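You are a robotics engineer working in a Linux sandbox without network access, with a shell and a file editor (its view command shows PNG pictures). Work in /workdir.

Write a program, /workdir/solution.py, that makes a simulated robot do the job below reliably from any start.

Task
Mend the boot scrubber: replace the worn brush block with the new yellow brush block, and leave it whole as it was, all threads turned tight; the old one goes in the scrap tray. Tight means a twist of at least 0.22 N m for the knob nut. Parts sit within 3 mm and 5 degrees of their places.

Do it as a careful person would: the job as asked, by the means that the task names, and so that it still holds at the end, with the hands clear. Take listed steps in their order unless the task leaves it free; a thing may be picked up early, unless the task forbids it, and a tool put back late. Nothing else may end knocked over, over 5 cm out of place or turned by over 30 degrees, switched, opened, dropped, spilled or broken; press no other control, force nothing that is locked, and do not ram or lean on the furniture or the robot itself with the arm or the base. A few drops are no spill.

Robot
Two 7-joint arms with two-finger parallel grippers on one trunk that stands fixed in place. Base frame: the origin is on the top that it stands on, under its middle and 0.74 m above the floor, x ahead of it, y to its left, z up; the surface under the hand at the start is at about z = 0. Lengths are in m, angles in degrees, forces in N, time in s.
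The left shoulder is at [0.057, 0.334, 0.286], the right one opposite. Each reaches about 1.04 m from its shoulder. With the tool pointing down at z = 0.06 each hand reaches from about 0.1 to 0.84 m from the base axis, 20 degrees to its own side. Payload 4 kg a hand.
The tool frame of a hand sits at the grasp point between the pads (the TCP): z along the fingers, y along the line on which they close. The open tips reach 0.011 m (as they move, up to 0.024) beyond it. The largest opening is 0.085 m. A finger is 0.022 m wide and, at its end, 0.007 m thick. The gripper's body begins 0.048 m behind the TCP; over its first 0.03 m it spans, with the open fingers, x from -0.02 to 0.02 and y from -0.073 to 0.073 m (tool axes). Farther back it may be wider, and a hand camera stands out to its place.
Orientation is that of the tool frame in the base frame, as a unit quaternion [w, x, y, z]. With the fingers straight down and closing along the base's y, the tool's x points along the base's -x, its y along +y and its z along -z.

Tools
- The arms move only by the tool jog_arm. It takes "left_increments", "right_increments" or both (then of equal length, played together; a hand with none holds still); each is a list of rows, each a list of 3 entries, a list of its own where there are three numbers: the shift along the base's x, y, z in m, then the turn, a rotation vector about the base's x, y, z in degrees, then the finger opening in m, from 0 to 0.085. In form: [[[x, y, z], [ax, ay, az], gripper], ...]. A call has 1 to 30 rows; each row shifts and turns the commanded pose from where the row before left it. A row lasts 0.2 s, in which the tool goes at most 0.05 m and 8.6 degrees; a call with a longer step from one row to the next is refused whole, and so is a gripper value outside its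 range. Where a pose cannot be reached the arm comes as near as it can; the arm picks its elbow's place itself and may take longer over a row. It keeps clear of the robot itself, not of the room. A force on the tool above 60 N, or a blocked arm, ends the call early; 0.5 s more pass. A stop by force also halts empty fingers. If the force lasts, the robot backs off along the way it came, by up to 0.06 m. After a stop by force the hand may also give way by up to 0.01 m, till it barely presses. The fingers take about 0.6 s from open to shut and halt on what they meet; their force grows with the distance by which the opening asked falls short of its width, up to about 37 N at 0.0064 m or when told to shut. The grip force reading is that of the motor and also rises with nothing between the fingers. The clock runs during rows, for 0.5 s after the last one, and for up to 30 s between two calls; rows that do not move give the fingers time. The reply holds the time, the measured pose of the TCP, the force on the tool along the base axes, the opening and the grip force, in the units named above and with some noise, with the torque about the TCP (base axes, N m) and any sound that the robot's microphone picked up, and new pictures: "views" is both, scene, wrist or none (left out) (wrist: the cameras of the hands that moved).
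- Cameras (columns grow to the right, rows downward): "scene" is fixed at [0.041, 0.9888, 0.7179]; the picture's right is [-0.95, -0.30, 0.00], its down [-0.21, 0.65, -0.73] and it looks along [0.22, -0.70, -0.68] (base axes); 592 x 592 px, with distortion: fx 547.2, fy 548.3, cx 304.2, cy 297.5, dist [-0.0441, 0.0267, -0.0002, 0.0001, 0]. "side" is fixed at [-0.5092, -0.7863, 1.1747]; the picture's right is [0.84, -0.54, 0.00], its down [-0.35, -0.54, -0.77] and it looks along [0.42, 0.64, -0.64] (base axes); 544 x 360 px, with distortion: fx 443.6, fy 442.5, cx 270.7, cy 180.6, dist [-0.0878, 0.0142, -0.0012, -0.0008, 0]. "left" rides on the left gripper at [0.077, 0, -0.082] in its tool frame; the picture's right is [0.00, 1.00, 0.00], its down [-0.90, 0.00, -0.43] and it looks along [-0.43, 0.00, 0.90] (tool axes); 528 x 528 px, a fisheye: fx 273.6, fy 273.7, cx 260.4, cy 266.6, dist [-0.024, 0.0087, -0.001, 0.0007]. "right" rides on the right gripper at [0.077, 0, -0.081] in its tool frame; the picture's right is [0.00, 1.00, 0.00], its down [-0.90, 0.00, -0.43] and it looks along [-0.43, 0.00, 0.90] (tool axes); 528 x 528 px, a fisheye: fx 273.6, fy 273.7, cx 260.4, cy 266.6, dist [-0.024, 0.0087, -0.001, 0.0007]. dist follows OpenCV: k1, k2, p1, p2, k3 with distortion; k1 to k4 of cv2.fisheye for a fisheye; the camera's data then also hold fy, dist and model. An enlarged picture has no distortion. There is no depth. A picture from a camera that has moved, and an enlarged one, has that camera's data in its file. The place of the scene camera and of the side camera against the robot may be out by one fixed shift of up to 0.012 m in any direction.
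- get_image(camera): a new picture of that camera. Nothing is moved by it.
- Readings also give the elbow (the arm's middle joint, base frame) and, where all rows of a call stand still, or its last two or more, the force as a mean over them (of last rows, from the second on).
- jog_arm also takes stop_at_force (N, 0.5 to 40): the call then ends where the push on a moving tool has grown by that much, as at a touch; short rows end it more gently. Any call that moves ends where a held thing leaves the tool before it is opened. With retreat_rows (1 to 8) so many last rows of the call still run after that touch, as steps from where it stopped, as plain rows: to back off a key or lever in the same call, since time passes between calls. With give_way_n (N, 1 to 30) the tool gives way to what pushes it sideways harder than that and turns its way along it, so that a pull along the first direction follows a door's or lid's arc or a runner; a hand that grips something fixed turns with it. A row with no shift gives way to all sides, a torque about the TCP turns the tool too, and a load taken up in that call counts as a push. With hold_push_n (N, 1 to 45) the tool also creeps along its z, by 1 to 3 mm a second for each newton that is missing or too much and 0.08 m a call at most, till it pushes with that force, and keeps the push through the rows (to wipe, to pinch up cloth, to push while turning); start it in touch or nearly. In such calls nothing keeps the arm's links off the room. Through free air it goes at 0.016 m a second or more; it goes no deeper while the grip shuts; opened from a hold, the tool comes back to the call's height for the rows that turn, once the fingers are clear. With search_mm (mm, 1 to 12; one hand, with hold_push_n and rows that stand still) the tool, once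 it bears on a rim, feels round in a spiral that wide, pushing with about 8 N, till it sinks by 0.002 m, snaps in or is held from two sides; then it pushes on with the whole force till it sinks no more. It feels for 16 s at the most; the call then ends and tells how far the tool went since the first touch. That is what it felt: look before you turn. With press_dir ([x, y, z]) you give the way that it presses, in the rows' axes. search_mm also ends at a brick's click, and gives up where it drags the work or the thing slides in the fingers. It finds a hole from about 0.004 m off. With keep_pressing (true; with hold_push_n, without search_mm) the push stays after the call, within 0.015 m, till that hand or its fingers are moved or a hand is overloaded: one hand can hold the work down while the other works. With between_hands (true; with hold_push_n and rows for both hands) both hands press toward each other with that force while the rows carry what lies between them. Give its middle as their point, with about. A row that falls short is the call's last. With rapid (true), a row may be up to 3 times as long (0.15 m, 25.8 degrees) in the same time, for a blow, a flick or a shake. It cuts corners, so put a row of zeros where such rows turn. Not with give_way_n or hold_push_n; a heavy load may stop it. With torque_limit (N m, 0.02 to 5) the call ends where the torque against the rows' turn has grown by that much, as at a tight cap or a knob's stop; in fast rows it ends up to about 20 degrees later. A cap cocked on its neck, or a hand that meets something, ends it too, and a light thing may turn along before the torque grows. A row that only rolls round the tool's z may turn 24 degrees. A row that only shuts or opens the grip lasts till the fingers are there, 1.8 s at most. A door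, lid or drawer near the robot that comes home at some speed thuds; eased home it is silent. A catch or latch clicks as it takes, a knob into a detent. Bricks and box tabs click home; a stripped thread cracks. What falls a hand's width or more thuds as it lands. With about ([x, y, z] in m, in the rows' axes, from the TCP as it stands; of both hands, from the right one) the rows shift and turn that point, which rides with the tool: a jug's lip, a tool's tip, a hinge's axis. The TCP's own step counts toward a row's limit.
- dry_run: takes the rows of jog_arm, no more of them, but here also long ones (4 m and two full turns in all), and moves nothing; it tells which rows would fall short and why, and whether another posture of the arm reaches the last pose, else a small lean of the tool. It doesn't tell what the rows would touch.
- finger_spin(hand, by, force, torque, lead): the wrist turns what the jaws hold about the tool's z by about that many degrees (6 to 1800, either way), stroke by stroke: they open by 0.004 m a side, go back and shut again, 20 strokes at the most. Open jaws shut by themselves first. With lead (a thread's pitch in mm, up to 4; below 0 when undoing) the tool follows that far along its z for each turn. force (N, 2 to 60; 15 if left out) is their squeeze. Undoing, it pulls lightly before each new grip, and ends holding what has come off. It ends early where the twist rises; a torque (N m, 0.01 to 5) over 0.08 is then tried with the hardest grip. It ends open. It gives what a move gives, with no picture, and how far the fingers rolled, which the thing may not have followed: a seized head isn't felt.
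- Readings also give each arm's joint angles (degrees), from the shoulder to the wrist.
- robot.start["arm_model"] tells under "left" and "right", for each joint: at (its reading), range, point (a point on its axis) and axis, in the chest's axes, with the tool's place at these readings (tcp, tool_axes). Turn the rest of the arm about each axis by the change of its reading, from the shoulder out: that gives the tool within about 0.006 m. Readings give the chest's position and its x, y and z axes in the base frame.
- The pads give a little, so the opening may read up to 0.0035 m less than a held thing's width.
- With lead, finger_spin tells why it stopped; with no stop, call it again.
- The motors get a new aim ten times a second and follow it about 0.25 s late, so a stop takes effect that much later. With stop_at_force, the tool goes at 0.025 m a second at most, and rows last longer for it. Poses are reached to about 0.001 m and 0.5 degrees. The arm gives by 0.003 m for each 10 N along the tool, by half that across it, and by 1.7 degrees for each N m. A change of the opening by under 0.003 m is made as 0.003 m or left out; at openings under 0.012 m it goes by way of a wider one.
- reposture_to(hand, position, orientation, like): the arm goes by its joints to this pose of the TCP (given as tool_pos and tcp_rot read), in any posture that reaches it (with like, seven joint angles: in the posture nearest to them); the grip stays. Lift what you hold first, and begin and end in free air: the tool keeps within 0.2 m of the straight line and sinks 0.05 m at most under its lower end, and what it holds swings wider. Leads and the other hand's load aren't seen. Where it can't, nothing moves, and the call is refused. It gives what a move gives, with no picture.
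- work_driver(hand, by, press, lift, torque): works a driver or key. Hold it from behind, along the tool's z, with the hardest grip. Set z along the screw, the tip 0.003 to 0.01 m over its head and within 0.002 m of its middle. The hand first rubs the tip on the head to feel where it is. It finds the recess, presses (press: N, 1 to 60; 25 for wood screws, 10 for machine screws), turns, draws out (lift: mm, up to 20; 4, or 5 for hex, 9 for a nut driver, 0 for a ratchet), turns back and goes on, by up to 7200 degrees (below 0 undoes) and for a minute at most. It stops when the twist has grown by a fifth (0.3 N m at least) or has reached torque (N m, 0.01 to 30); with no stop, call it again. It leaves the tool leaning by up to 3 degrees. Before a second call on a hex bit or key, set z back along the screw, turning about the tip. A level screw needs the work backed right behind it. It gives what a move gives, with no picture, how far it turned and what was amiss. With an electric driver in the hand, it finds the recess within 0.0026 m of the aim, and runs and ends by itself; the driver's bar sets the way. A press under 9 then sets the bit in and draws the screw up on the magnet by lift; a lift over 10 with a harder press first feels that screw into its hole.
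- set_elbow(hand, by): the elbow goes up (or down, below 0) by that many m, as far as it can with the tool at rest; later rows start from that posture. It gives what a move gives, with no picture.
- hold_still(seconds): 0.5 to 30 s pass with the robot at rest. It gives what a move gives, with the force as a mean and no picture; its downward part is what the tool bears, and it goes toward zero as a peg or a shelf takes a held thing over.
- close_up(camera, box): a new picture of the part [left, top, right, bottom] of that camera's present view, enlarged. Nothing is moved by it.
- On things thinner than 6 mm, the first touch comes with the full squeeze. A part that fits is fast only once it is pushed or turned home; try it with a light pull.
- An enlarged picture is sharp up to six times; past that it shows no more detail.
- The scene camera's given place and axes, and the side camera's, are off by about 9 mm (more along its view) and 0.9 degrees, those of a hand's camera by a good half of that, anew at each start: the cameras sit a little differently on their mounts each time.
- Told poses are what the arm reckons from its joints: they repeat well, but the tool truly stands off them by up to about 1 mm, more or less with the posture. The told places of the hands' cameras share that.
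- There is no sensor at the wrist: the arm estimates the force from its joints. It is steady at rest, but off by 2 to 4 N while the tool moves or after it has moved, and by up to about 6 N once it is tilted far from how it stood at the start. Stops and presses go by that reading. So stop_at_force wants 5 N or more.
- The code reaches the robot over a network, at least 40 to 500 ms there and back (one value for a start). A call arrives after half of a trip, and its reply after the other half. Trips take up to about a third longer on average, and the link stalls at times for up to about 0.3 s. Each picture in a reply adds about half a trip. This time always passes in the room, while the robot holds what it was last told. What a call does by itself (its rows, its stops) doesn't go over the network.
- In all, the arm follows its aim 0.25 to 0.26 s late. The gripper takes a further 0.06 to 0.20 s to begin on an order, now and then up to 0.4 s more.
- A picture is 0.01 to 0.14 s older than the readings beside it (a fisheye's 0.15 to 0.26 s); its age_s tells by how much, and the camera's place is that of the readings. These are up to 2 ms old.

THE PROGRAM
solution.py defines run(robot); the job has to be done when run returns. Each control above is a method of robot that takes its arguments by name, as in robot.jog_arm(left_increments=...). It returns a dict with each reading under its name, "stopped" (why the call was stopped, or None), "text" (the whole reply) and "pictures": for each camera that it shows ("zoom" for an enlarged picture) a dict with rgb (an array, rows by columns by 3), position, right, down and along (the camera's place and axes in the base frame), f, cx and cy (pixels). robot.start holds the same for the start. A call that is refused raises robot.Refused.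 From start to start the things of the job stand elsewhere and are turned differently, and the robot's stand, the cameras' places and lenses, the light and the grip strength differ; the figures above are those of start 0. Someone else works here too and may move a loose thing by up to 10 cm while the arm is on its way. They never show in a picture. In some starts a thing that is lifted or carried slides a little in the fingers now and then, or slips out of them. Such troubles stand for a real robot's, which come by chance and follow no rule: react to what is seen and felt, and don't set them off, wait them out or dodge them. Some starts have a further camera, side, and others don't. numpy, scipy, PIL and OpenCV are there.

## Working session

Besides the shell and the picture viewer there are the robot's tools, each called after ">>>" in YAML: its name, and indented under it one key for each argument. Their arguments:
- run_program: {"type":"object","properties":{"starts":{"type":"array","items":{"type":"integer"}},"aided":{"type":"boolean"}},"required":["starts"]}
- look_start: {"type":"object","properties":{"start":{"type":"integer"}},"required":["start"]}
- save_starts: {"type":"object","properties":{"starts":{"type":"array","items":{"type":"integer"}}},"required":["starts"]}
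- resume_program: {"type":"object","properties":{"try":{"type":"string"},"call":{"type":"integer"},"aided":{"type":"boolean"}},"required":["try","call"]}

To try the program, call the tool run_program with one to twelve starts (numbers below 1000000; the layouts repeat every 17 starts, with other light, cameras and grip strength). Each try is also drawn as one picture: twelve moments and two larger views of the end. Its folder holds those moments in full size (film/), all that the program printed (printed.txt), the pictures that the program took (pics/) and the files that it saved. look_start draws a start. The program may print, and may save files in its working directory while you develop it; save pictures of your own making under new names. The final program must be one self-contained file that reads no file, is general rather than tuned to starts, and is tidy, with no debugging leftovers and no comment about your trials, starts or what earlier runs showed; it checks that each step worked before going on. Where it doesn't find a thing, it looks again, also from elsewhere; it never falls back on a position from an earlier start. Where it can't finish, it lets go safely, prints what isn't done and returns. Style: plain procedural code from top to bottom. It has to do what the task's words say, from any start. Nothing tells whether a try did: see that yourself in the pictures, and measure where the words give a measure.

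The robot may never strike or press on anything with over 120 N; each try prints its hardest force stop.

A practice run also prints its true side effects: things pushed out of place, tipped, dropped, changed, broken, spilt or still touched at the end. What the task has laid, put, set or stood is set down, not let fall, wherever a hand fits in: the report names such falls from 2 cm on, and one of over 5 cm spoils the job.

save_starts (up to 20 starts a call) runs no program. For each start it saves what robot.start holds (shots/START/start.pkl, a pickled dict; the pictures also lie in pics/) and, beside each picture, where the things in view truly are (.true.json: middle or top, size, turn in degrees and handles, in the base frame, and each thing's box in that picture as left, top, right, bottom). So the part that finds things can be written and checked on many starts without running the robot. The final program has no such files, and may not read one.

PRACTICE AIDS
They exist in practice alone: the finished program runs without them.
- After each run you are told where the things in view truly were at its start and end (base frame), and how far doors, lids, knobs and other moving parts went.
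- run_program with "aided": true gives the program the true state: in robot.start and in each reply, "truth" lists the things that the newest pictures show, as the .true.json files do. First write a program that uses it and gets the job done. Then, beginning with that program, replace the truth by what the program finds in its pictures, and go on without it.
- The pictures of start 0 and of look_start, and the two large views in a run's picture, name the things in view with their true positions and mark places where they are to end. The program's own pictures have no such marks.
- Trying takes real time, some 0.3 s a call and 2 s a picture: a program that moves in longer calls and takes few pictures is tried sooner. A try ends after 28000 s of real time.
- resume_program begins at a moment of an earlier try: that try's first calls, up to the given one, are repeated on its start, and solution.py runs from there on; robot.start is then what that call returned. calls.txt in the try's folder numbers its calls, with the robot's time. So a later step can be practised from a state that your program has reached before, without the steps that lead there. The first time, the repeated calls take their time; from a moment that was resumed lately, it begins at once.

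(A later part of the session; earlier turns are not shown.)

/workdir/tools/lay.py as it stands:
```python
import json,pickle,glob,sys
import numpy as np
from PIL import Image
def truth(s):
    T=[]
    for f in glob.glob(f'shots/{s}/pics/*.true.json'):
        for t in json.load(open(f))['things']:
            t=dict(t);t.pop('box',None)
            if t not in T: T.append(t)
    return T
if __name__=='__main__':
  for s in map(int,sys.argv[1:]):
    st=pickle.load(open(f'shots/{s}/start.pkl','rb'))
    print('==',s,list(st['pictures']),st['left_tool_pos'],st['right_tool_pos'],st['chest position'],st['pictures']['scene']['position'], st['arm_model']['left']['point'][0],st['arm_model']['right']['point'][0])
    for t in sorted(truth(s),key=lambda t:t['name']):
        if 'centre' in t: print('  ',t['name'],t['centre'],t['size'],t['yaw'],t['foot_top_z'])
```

View /workdir/view/scenes0.png

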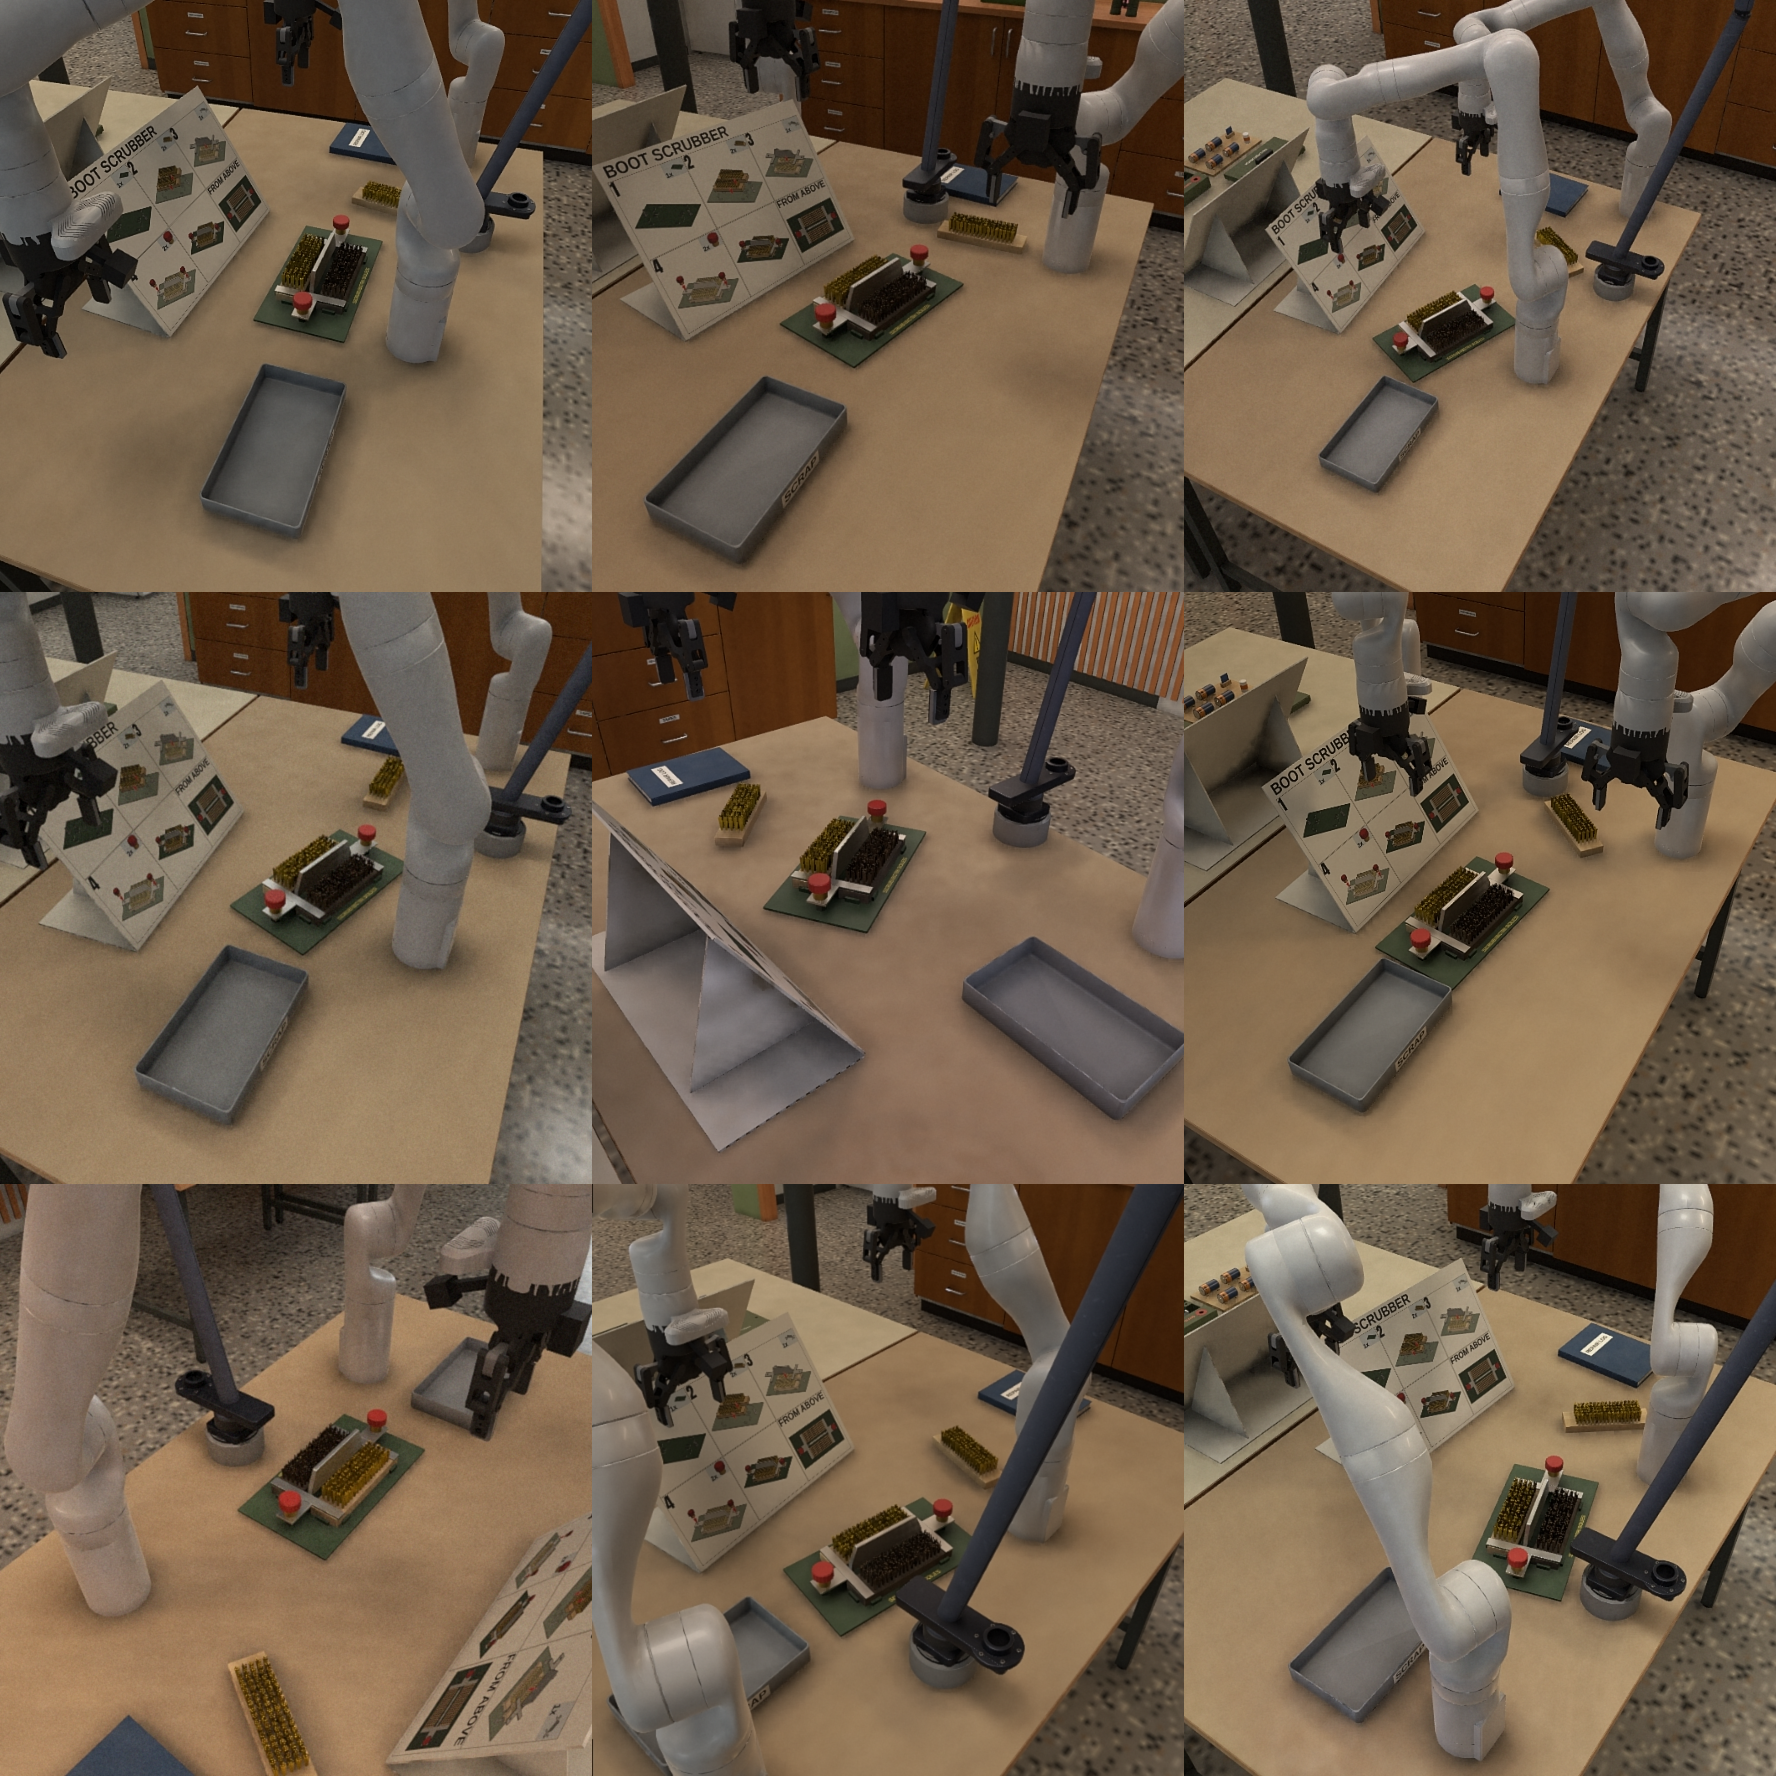

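View /workdir/view/scenes1.png

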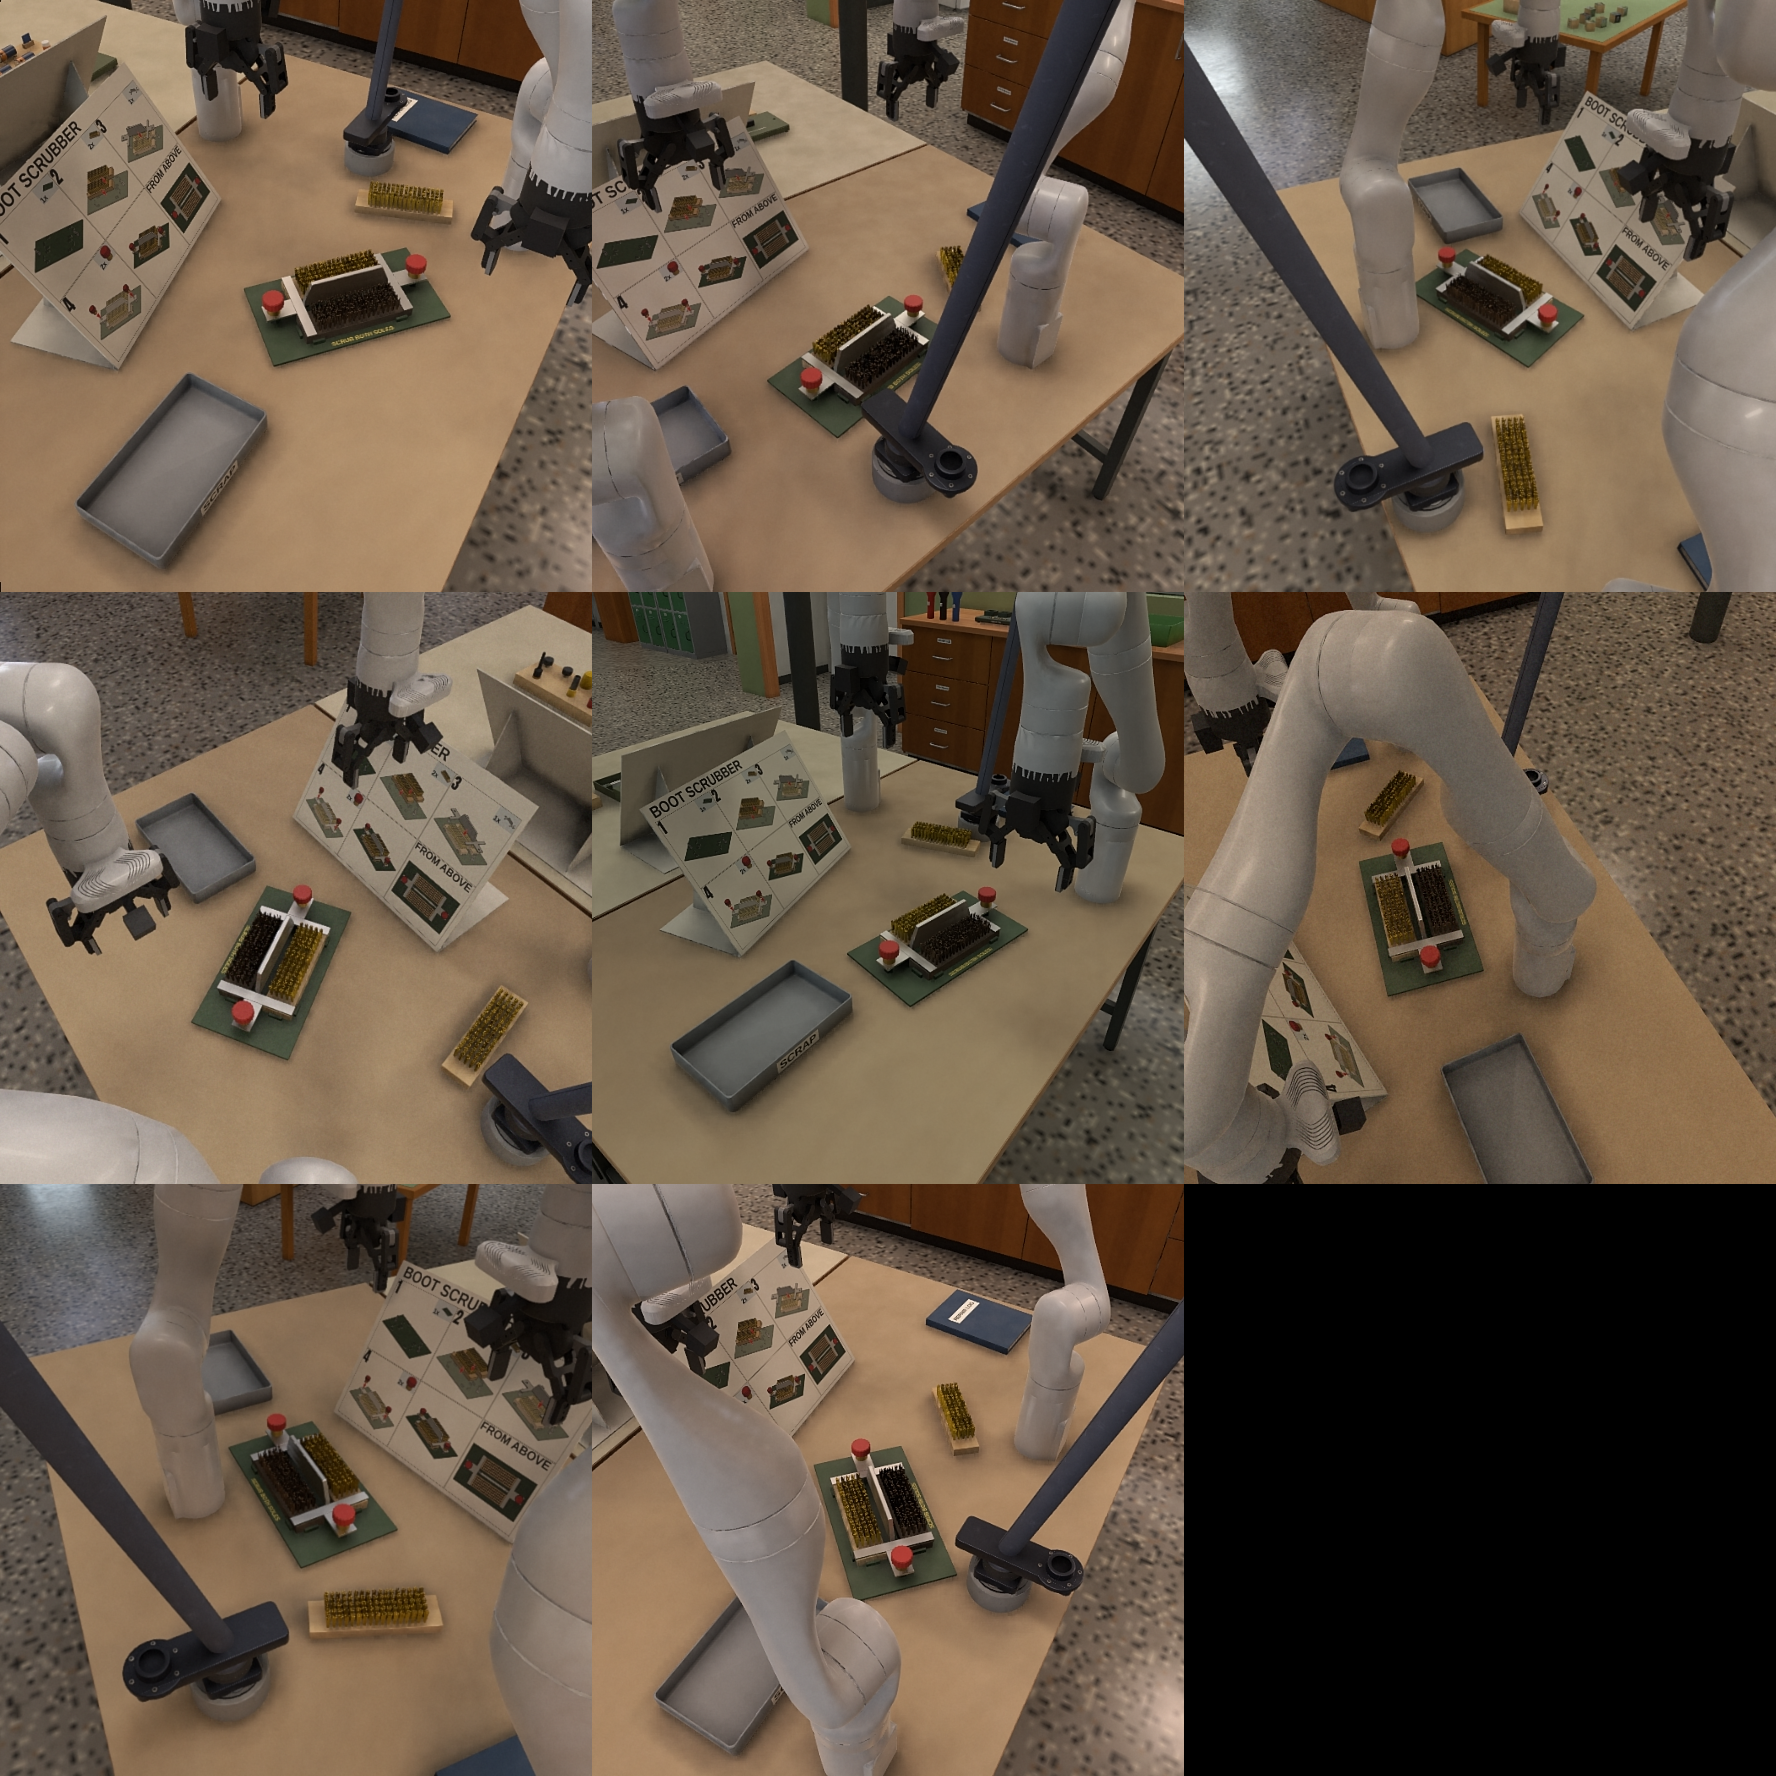

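```bash
cd /workdir; python3 -c "
import sys; sys.path.insert(0,'tools')
from lay import *
for s in range(17):
    print(s,[t for t in truth(s) if 'centre' not in t])
"
cat > solution.py <<'E'
import numpy as np
def run(robot):
    print(robot.start.keys())
    print([m for m in dir(robot) if not m.startswith('_')])
    r=robot.close_up(camera='scene',box=[0,90,280,350])
    print(r['text']); print({k:v for k,v in r['pictures']['zoom'].items() if k!='rgb'}, r['pictures']['zoom']['rgb'].shape)
    r=robot.close_up(camera='scene',box=[180,210,380,390])
    r=robot.close_up(camera='scene',box=[200,280,290,370])
    r=robot.close_up(camera='scene',box=[335,180,445,280])
    print(r['text'])
    print(r.get('truth'))
E
```

```text
0 [{'name': 'scrap tray', 'top': [0.21, 0.595, 0.004], 'size': [0.234, 0.134], 'yaw': -90.0}]
1 [{'name': 'scrap tray', 'top': [0.745, 0.09, 0.004], 'size': [0.234, 0.134], 'yaw': 180.0}]
2 [{'name': 'scrap tray', 'top': [0.26, 0.645, 0.004], 'size': [0.234, 0.134], 'yaw': -90.0}]
3 [{'name': 'scrap tray', 'top': [0.26, 0.595, 0.004], 'size': [0.234, 0.134], 'yaw': -90.0}]
4 [{'name': 'scrap tray', 'top': [0.31, 0.345, 0.004], 'size': [0.234, 0.134], 'yaw': -90.0}]
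5 [{'name': 'scrap tray', 'top': [0.745, 0.09, 0.004], 'size': [0.234, 0.134], 'yaw': 180.0}]
6 [{'name': 'scrap tray', 'top': [0.26, 0.395, 0.004], 'size': [0.234, 0.134], 'yaw': -90.0}]
7 [{'name': 'scrap tray', 'top': [0.21, 0.245, 0.004], 'size': [0.234, 0.134], 'yaw': -90.0}]
8 [{'name': 'scrap tray', 'top': [0.26, 0.295, 0.004], 'size': [0.234, 0.134], 'yaw': -90.0}]
9 [{'name': 'scrap tray', 'top': [0.745, 0.09, 0.004], 'size': [0.234, 0.134], 'yaw': 180.0}]
10 [{'name': 'scrap tray', 'top': [0.26, 0.295, 0.004], 'size': [0.234, 0.134], 'yaw': -90.0}]
11 [{'name': 'scrap tray', 'top': [0.31, 0.645, 0.004], 'size': [0.234, 0.134], 'yaw': -90.0}]
12 [{'name': 'scrap tray', 'top': [0.745, 0.09, 0.004], 'size': [0.234, 0.134], 'yaw': 180.0}]
13 [{'name': 'scrap tray', 'top': [0.745, 0.09, 0.004], 'size': [0.234, 0.134], 'yaw': 180.0}]
14 [{'name': 'scrap tray', 'top': [0.21, 0.545, 0.004], 'size': [0.234, 0.134], 'yaw': -90.0}]
15 [{'name': 'scrap tray', 'top': [0.21, 0.645, 0.004], 'size': [0.234, 0.134], 'yaw': -90.0}]
16 [{'name': 'scrap tray', 'top': [0.26, 0.295, 0.004], 'size': [0.234, 0.134], 'yaw': -90.0}]
```

>>> run_program:
  starts: [1]
  aided: true

```text
start 1: the program ran to its end; ended at 2 s after 4 calls; force stops 0; side effects: none; picture: runs/002_start1/film.png
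truly, at the start (base frame, m): scrubber base middle [0.361, 0.063, 0.021], turned 167.0 degrees; yellow brush block middle [0.352, 0.026, 0.029], turned 167.0 degrees; yellow brush block middle [0.058, 0.153, 0.022], turned 94.0 degrees; clamp frame middle [0.361, 0.063, 0.048], turned 167.0 degrees; knob nut middle [0.479, 0.035, 0.045], turned 167.0 degrees; knob nut middle [0.242, 0.091, 0.045], turned 167.0 degrees; worn brush block middle [0.37, 0.101, 0.029], turned 167.0 degrees; scrap tray top [0.745, 0.09, 0.004], turned 180.0 degrees; leaflet middle [0.368, -0.216, 0.133], turned 169.0 degrees
truly, at the end (base frame, m): scrubber base middle [0.361, 0.063, 0.021], turned 167.0 degrees; yellow brush block middle [0.352, 0.026, 0.029], turned 167.0 degrees; yellow brush block middle [0.058, 0.153, 0.022], turned 94.0 degrees; clamp frame middle [0.361, 0.063, 0.048], turned 167.0 degrees; knob nut middle [0.479, 0.035, 0.045], turned 167.0 degrees; knob nut middle [0.242, 0.091, 0.045], turned 167.0 degrees; worn brush block middle [0.37, 0.101, 0.029], turned 167.0 degrees; scrap tray top [0.745, 0.09, 0.004], turned 180.0 degrees; leaflet middle [0.368, -0.216, 0.133], turned 169.0 degrees
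dict_keys(['stopped', 'text', 'time_s', 'left_tool_pos', 'left_tcp_rot', 'left_contact_force', 'left_torque', 'left_grip_width', 'left_grip_force', 'left_joint angles', 'left_elbow', 'right_tool_pos', 'right_tcp_rot', 'right_contact_force', 'right_torque', 'right_grip_width', 'right_grip_force', 'right_joint angles', 'right_elbow', 'chest position', 'chest axes', 'truth', 'pictures', 'arm_model'])
['Refused', 'start']
2.08 times; it has an f, cx and cy of its own
{'position': array([1.137 , 0.4626, 0.6349]), 'right': array([-0.4292,  0.9032,  0.    ]), 'down': array([ 0.5299,  0.2518, -0.8098]), 'along': array([-0.7315, -0.3475, -0.5867]), 'f': 1251.5, 'cx': 642.4, 'cy': 459.3, 'age_s': 0.104} (592, 592, 3)
5.36 times; it has an f, cx and cy of its own
[{'name': 'scrubber base', 'centre': [0.361, 0.063, 0.021], 'size': [0.3, 0.17, 0.041], 'yaw': 167.0, 'tilt': 0, 'foot_top_z': [0.0, 0.041]}, {'name': 'yellow brush block', 'centre': [0.352, 0.026, 0.029], 'size': [0.18, 0.05, 0.044], 'yaw': 167.0, 'tilt': 0, 'foot_top_z': [0.007, 0.051]}, {'name': 'yellow brush block', 'centre': [0.058, 0.153, 0.022], 'size': [0.18, 0.05, 0.044], 'yaw': 94.0, 'tilt': 0, 'foot_top_z': [0.0, 0.044]}, {'name': 'clamp frame', 'centre': [0.361, 0.063, 0.048], 'size': [0.276, 0.132, 0.046], 'yaw': 167.0, 'tilt': 0, 'foot_top_z': [0.025, 0.071]}, {'name': 'knob nut', 'centre': [0.479, 0.035, 0.045], 'size': [0.033, 0.033, 0.032], 'yaw': 167.0, 'tilt': 0, 'foot_top_z': [0.029, 0.061]}, {'name': 'knob nut', 'centre': [0.242, 0.091, 0.045], 'size': [0.033, 0.033, 0.032], 'yaw': 167.0, 'tilt': 0, 'foot_top_z': [0.029, 0.061]}, {'name': 'worn brush block', 'centre': [0.37, 0.101, 0.029], 'size': [0.18, 0.05, 0.044], 'yaw': 167.0, 'tilt': 0, 'foot_top_z': [0.007, 0.051]}, {'name': 'scrap tray', 'top':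 [0.745, 0.09, 0.004], 'size': [0.234, 0.134], 'yaw': 180.0}, {'name': 'leaflet', 'centre': [0.368, -0.216, 0.133], 'size': [0.42, 0.193, 0.265], 'yaw': 169.0, 'tilt': 0, 'foot_top_z': [0.0, 0.265]}]
```

```bash
cd /workdir; ls runs/*/ runs/*/pics; cat runs/002_start1/calls.txt; cat > tools/mont.py <<'E'
import sys
from PIL import Image
out=sys.argv[1]; n=int(sys.argv[2]); fs=sys.argv[3:]
ims=[Image.open(f).convert('RGB') for f in fs]
w=max(i.width for i in ims);h=max(i.height for i in ims)
m=Image.new('RGB',(w*n,h*((len(ims)+n-1)//n)))
for k,i in enumerate(ims): m.paste(i,(w*(k%n),h*(k//n)))
m.save(out)
E
python3 tools/mont.py view/a.png 2 runs/002_start1/pics/*zoom*.png
```

```text
runs/002_start1/:
calls.txt
film
film.png
pics
printed.txt
solution.py

runs/002_start1/pics:
000_left.json
000_left.png
000_right.json
000_right.png
000_scene.json
000_scene.png
000_side.json
000_side.png
001_zoom.json
001_zoom.png
002_zoom.json
002_zoom.png
003_zoom.json
003_zoom.png
004_zoom.json
004_zoom.png
1 0.3 s close_up
2 0.8 s close_up
3 1.4 s close_up
4 2.0 s close_up
```

View /workdir/view/a.png

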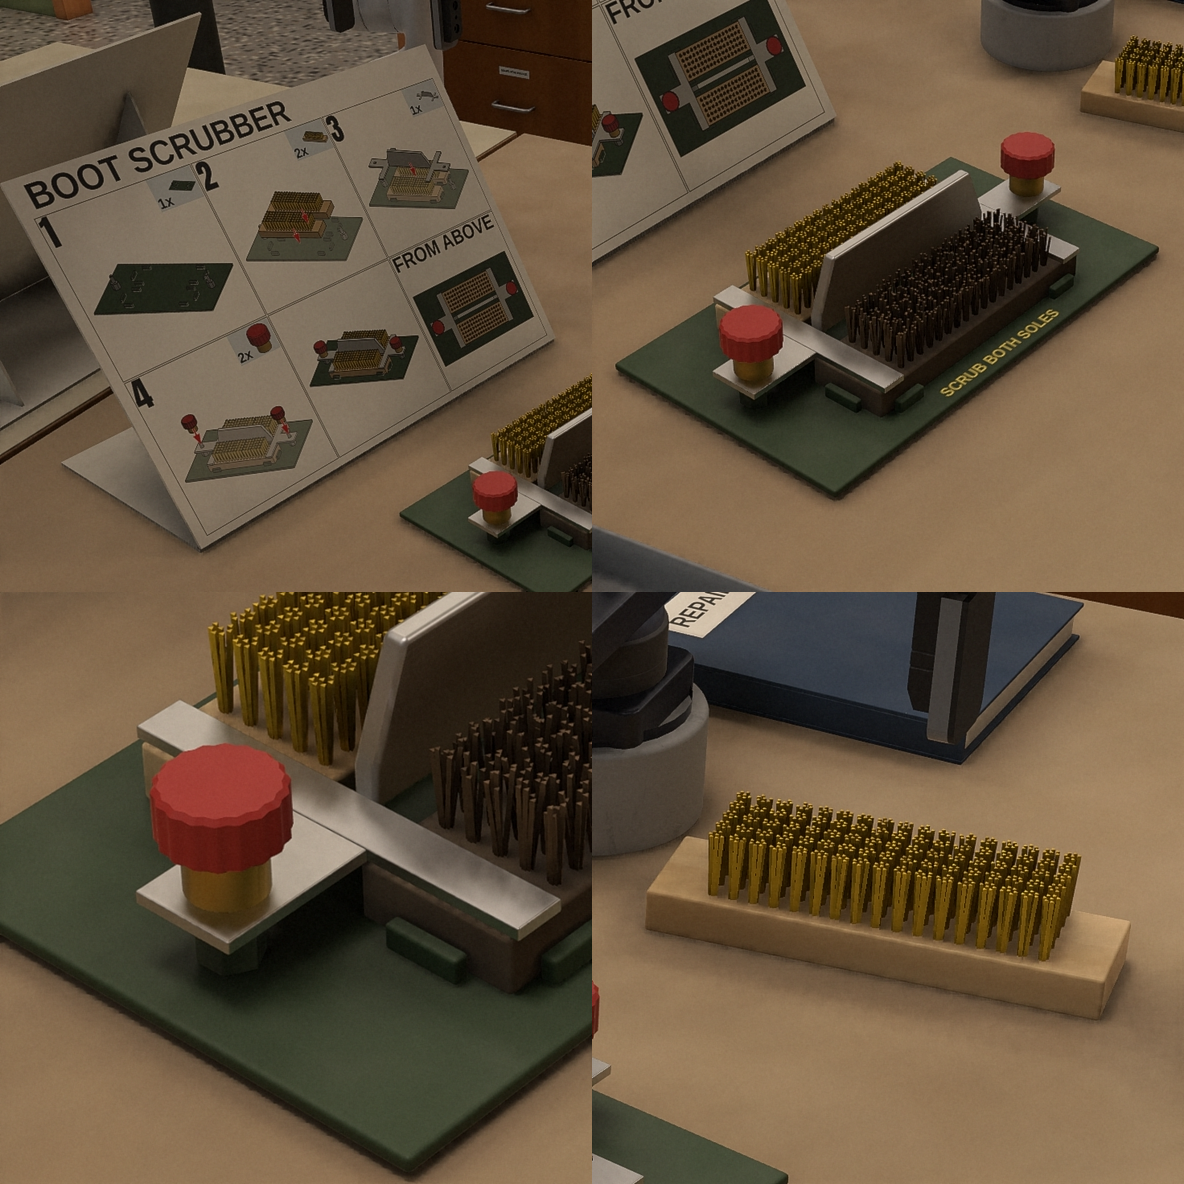

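```bash
cd /workdir; cat > tools/explib.py <<'E'
import numpy as np, cv2, pickle
from scipy.spatial.transform import Rotation as Rot
S={}
def note(r):
    if 'left_tool_pos' in r or 'right_tool_pos' in r:
        S.update({k:v for k,v in r.items() if k not in('pictures',)})
    return r
def pose(h):
    q=S[h+'_tcp_rot']; return np.array(S[h+'_tool_pos'],float),Rot.from_quat([q[1],q[2],q[3],q[0]]).as_matrix()
def down(yaw,lean=0):
    # yaw: azimuth of tool x (camera side)
    c,s=np.cos(np.radians(yaw)),np.sin(np.radians(yaw))
    R=np.array([[c,s,0],[s,-c,0],[0,0,-1.]])
    return R@Rot.from_euler('y',lean,degrees=True).as_matrix()
def brief(h,r,tag=''):
    print(tag,'t',r.get('time_s'),'p',r[h+'_tool_pos'],'F',r[h+'_contact_force'],'T',r[h+'_torque'],'w',r[h+'_grip_width'],r[h+'_grip_force'],'q',r[h+'_joint angles'],'stop',r['stopped'],extra(r))
def extra(r):
    return ' | '.join(l for l in r['text'].split('\n') if not l.startswith(('left_','right_','chest','time_s')))
def move(robot,h,p,R=None,w=None,step=0.04,turn=8,tag='',quiet=False,**kw):
    p0,R0=pose(h)
    if R is None:R=R0
    if w is None:w=S.get(h+'cmd',0.085)
    S[h+'cmd']=w
    d=np.array(p)-p0; rv=Rot.from_matrix(R@R0.T).as_rotvec(degrees=True)
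    n=int(max(1,np.ceil(np.linalg.norm(d)/step),np.ceil(np.linalg.norm(rv)/turn)))
    rows=[[(d/n).tolist(),(rv/n).tolist(),w]]*n
    for i in range(0,n,30):
        r=note(robot.jog_arm(**{h+'_increments':rows[i:i+30]},**kw))
        if r['stopped']:break
    if not quiet: brief(h,r,tag)
    return r
def grip(robot,h,w,tag='grip'):
    S[h+'cmd']=w
    r=note(robot.jog_arm(**{h+'_increments':[[[0,0,0],[0,0,0],w]]}));brief(h,r,tag);return r
def things(r,name): return [t for t in r['truth'] if t['name']==name]
def show(r,names=('knob nut','clamp frame','scrubber base')):
    print('   ',[(t['name'][:6],t['centre'],t['yaw'],t['tilt']) for t in r.get('truth',[]) if t['name'] in names])
E
cat > tools/e1.py <<'E'
def run(robot):
    note(robot.start); h='left'
    k=np.array([0.413,-0.038])
    move(robot,'right',[0.4,-0.5,0.33],tag='park')
    move(robot,h,[k[0],k[1],0.30],down(90),tag='over')
    move(robot,h,[k[0],k[1],0.30],down(31),tag='over')
    robot.get_image(camera=h)
    move(robot,h,[k[0],k[1],0.12],down(31),w=0.05,tag='over')
    robot.get_image(camera=h)
    move(robot,h,[k[0],k[1],0.12],down(31),w=0.05,tag='again')
    move(robot,h,[k[0],k[1],0.063],down(31),w=0.05,tag='down',step=0.015)
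    r=robot.get_image(camera=h); show(r)
    r=robot.close_up(camera=h,box=[180,260,340,420])
    print(robot.dry_run(left_increments=[[[-0.2,0.4,0],[0,0,0],0.05]]))
    for i in range(6):
        r=note(robot.finger_spin(hand=h,by=-360,lead=-1.5,force=20,torque=0.8)); brief(h,r,'spin')
        if i==0: print(r['text'],r.keys())
        show(robot.get_image(camera=h))
        if r[h+'_grip_width']<0.035: break
    p,R=pose(h)
    move(robot,h,p+[0,0,0.03],w=0.02,stop_at_force=10,tag='lift')
    show(robot.get_image(camera=h))
    r=robot.close_up(camera=h,box=[180,220,340,380])
    r=robot.close_up(camera='scene',box=[180,250,280,350])
E
cat tools/explib.py tools/e1.py > solution.py
```

```text
(no output)
```

>>> run_program:
  starts: [4]
  aided: true

```text
start 4: the program ran to its end; ended at 18 s after 17 calls; force stops 0; side effects: none; picture: runs/003_start4/film.png
truly, at the start (base frame, m): scrubber base middle [0.308, -0.101, 0.021], turned -149.0 degrees; yellow brush block middle [0.328, -0.134, 0.029], turned -149.0 degrees; yellow brush block middle [0.37, -0.357, 0.022], turned -134.0 degrees; clamp frame middle [0.308, -0.101, 0.048], turned -149.0 degrees; knob nut middle [0.413, -0.038, 0.045], turned -149.0 degrees; knob nut middle [0.203, -0.164, 0.045], turned -149.0 degrees; worn brush block middle [0.288, -0.068, 0.029], turned -149.0 degrees; scrap tray top [0.31, 0.345, 0.004], turned -90.0 degrees; leaflet middle [0.628, 0.012, 0.133], turned -89.0 degrees; scrap tray middle [0.31, 0.345, 0.018], turned -90.0 degrees
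truly, at the end (base frame, m): scrubber base middle [0.308, -0.101, 0.021], turned -149.0 degrees; yellow brush block middle [0.328, -0.134, 0.029], turned -149.0 degrees; yellow brush block middle [0.37, -0.357, 0.022], turned -134.0 degrees; clamp frame middle [0.308, -0.101, 0.048], turned -149.0 degrees; knob nut middle [0.413, -0.038, 0.045], turned -149.0 degrees; knob nut middle [0.203, -0.164, 0.045], turned -149.0 degrees; worn brush block middle [0.288, -0.068, 0.029], turned -149.0 degrees; scrap tray top [0.31, 0.345, 0.004], turned -90.0 degrees; leaflet middle [0.628, 0.012, 0.133], turned -89.0 degrees; repair log book middle [0.37, -0.585, 0.009], turned -93.0 degrees
': 'repair log book', 'centre': [0.37, -0.585, 0.009], 'size': [0.15, 0.21, 0.018], 'yaw': -93.0, 'tilt': 0, 'foot_top_z': [0.0, 0.018]}], 'pictures': {}}
spin t 14.8 p [0.4078, -0.036, 0.2874] F [-0.5, 0.3, 0.1] T [-0.04, 0.07, -0.14] w 0.0 30.2 q [15.4, 68.3, -113.3, 72.6, 74.7, 117.1, 175.4] stop the jaws are shut, and hold nothing fingers rolled: 0.0 | strokes: 0 | stopped: the jaws are shut, and hold nothing
time_s: 14.8
left_tool_pos: [0.4078, -0.036, 0.2874]
left_tcp_rot: [0.005, 0.716, 0.698, 0.0]
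left_contact_force: [-0.5, 0.3, 0.1]
left_mean force: [-0.44, 0.33, 0.17]
left_torque: [-0.04, 0.07, -0.14]
left_grip_width: 0.0
left_grip_force: 30.2
left_joint angles: [15.4, 68.3, -113.3, 72.6, 74.7, 117.1, 175.4]
left_elbow: [0.439, 0.2398, 0.4471]
right_tool_pos: [0.4002, -0.5001, 0.3297]
right_tcp_rot: [0.001, 0.0, 1.0, 0.0]
right_contact_force: [-0.2, -0.4, -1.1]
right_mean force: [-0.23, -0.5, -1.03]
right_torque: [-0.03, 0.02, -0.08]
right_grip_width: 0.0853
right_grip_force: 0.0
right_joint angles: [-78.8, 38.8, -94.9, 89.9, 38.7, 93.1, 165.1]
right_elbow: [0.0982, -0.5859, 0.6179]
chest position: [-0.0, 0.0001, 0.2858]
chest axes: [[1.0, 0.0, 0.0], [0.0, 1.0, 0.0], [0.0, 0.0, 1.0]]
fingers rolled: 0.0
strokes: 0
stopped: the jaws are shut, and hold nothing dict_keys(['stopped', 'text', 'time_s', 'left_tool_pos', 'left_tcp_rot', 'left_contact_force', 'left_mean force', 'left_torque', 'left_grip_width', 'left_grip_force', 'left_joint angles', 'left_elbow', 'right_tool_pos', 'right_tcp_rot', 'right_contact_force', 'right_mean force', 'right_torque', 'right_grip_width', 'right_grip_force', 'right_joint angles', 'right_elbow', 'chest position', 'chest axes', 'fingers rolled', 'strokes', 'truth', 'pictures'])
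    [('scrubb', [0.308, -0.101, 0.021], -149.0, 0), ('clamp ', [0.308, -0.101, 0.048], -149.0, 0), ('knob n', [0.413, -0.038, 0.045], -149.0, 0), ('knob n', [0.203, -0.164, 0.045], -149.0, 0)]
lift t 16.4 p [0.4067, -0.0361, 0.2966] F [-1.4, 0.9, -0.2] T [-0.18, -0.1, -0.07] w 0.02 0.0 q [15.5, 67.3, -113.5, 72.1, 74.3, 117.3, 175.5] stop None left hand out of reach, approached as far as the arm can: row 1 (row 1: joint 6, 7 at its end (1 is at the shoulder); short by 0.021 m and 0.0 degrees) | left joints allow a turn about the tool's z of: [0.0, -360.0]
    [('scrubb', [0.308, -0.101, 0.021], -149.0, 0), ('clamp ', [0.308, -0.101, 0.048], -149.0, 0), ('knob n', [0.413, -0.038, 0.045], -149.0, 0), ('knob n', [0.203, -0.164, 0.045], -149.0, 0)]
```

```bash
cd /workdir; head -12 runs/003_start4/printed.txt | cut -c1-900
```

```text
park t 2.3 p [0.4002, -0.5001, 0.3297] F [-0.3, -0.5, -1.0] T [-0.02, 0.01, -0.08] w 0.0853 0.1 q [-79.0, 38.8, -95.0, 89.9, 38.6, 93.0, 165.1] stop None right joints allow a turn about the tool's z of: [360.0, -30.0]
over t 5.8 p [0.4119, -0.0366, 0.2984] F [-1.2, 0.1, 0.5] T [0.03, -0.19, -0.15] w 0.0853 0.0 q [15.7, 67.0, -112.6, 69.9, 73.9, 117.5, 175.4] stop None left joints allow a turn about the tool's z of: [0.0, -360.0]
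over t 6.8 p [0.4111, -0.0372, 0.2981] F [-1.1, 1.0, 0.4] T [-0.09, -0.24, -0.17] w 0.0853 0.0 q [15.9, 66.9, -112.4, 69.9, 73.9, 117.5, 175.3] stop None left hand out of reach, approached as far as the arm can: row 1 (row 1: joint 6, 7 at its end (1 is at the shoulder); short by 0.002 m and 8.0 degrees) | left joints allow a turn about the tool's z of: [0.0, -360.0]
over t 8.3 p [0.4105, -0.0362, 0.2951] F [-1.6, 0.2, 0.8] T [0.05, -0.2, 0.05] w 0.0504 0.1 q [15.6, 67.2, -112.4, 70.6, 73.9, 117.3, 175.4] stop None left hand out of reach, approached as far as the arm can: row 1 (row 1: joint 6, 7 at its end (1 is at the shoulder); short by 0.019 m and 7.0 degrees) | left joints allow a turn about the tool's z of: [0.0, -360.0]
again t 9.8 p [0.409, -0.0362, 0.2917] F [-0.2, 0.6, 0.8] T [-0.08, 0.04, -0.02] w 0.0504 0.2 q [15.6, 68.0, -113.4, 71.8, 74.7, 117.5, 175.4] stop None left hand out of reach, approached as far as the arm can: row 1 (row 1: joint 6, 7 at its end (1 is at the shoulder); short by 0.019 m and 7.0 degrees) | left joints allow a turn about the tool's z of: [0.0, -360.0]
down t 10.9 p [0.4079, -0.0361, 0.2871] F [-0.5, 0.4, 0.2] T [-0.05, 0.07, -0.14] w 0.0504 0.0 q [15.4, 68.4, -113.3, 72.6, 74.7, 117.1, 175.4] stop None left hand out of reach, approached as far as the arm can: row 1 (row 1: joint 6, 7 at its end (1 is at the shoulder); short by 0.01 m and 3.0 degrees) | left joints allow a turn about the tool's z of: [0.0, -360.0]
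    [('scrubb', [0.308, -0.101, 0.021], -149.0, 0), ('clamp ', [0.308, -0.101, 0.048], -149.0, 0), ('knob n', [0.413, -0.038, 0.045], -149.0, 0), ('knob n', [0.203, -0.164, 0.045], -149.0, 0)]
{'stopped': None, 'text': "left hand would fall short: row 1 (row 1: the arm would meet the robot's body; short by 0.048 m and 0.0 degrees; another posture of the arm reaches the last pose)", 'left hand would fall short': "row 1 (row 1: the arm would meet the robot's body; short by 0.048 m and 0.0 degrees; another posture of the arm reaches the last pose)", 'truth': [{'name': 'scrubber base', 'centre': [0.308, -0.101, 0.021], 'size': [0.3, 0.17, 0.041], 'yaw': -149.0, 'tilt': 0, 'foot_top_z': [0.0, 0.041]}, {'name': 'yellow brush block', 'centre': [0.328, -0.134, 0.029], 'size': [0.18, 0.05, 0.044], 'yaw': -149.0, 'tilt': 0, 'foot_top_z': [0.007, 0.051]}, {'name': 'yellow brush block', 'centre': [0.37, -0.357, 0.022], 'size': [0.18, 0.05, 0.044], 'yaw': -134.0, 'tilt': 0, 'foot_top_z': [0.0, 0.044]}, {'name': 'clamp frame', 'centre': [0.308, -0.101, 0.048], 'size': [0.276, 0.132, 0.046],
spin t 14.8 p [0.4078, -0.036, 0.2874] F [-0.5, 0.3, 0.1] T [-0.04, 0.07, -0.14] w 0.0 30.2 q [15.4, 68.3, -113.3, 72.6, 74.7, 117.1, 175.4] stop the jaws are shut, and hold nothing fingers rolled: 0.0 | strokes: 0 | stopped: the jaws are shut, and hold nothing
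time_s: 14.8
left_tool_pos: [0.4078, -0.036, 0.2874]
left_tcp_rot: [0.005, 0.716, 0.698, 0.0]
```

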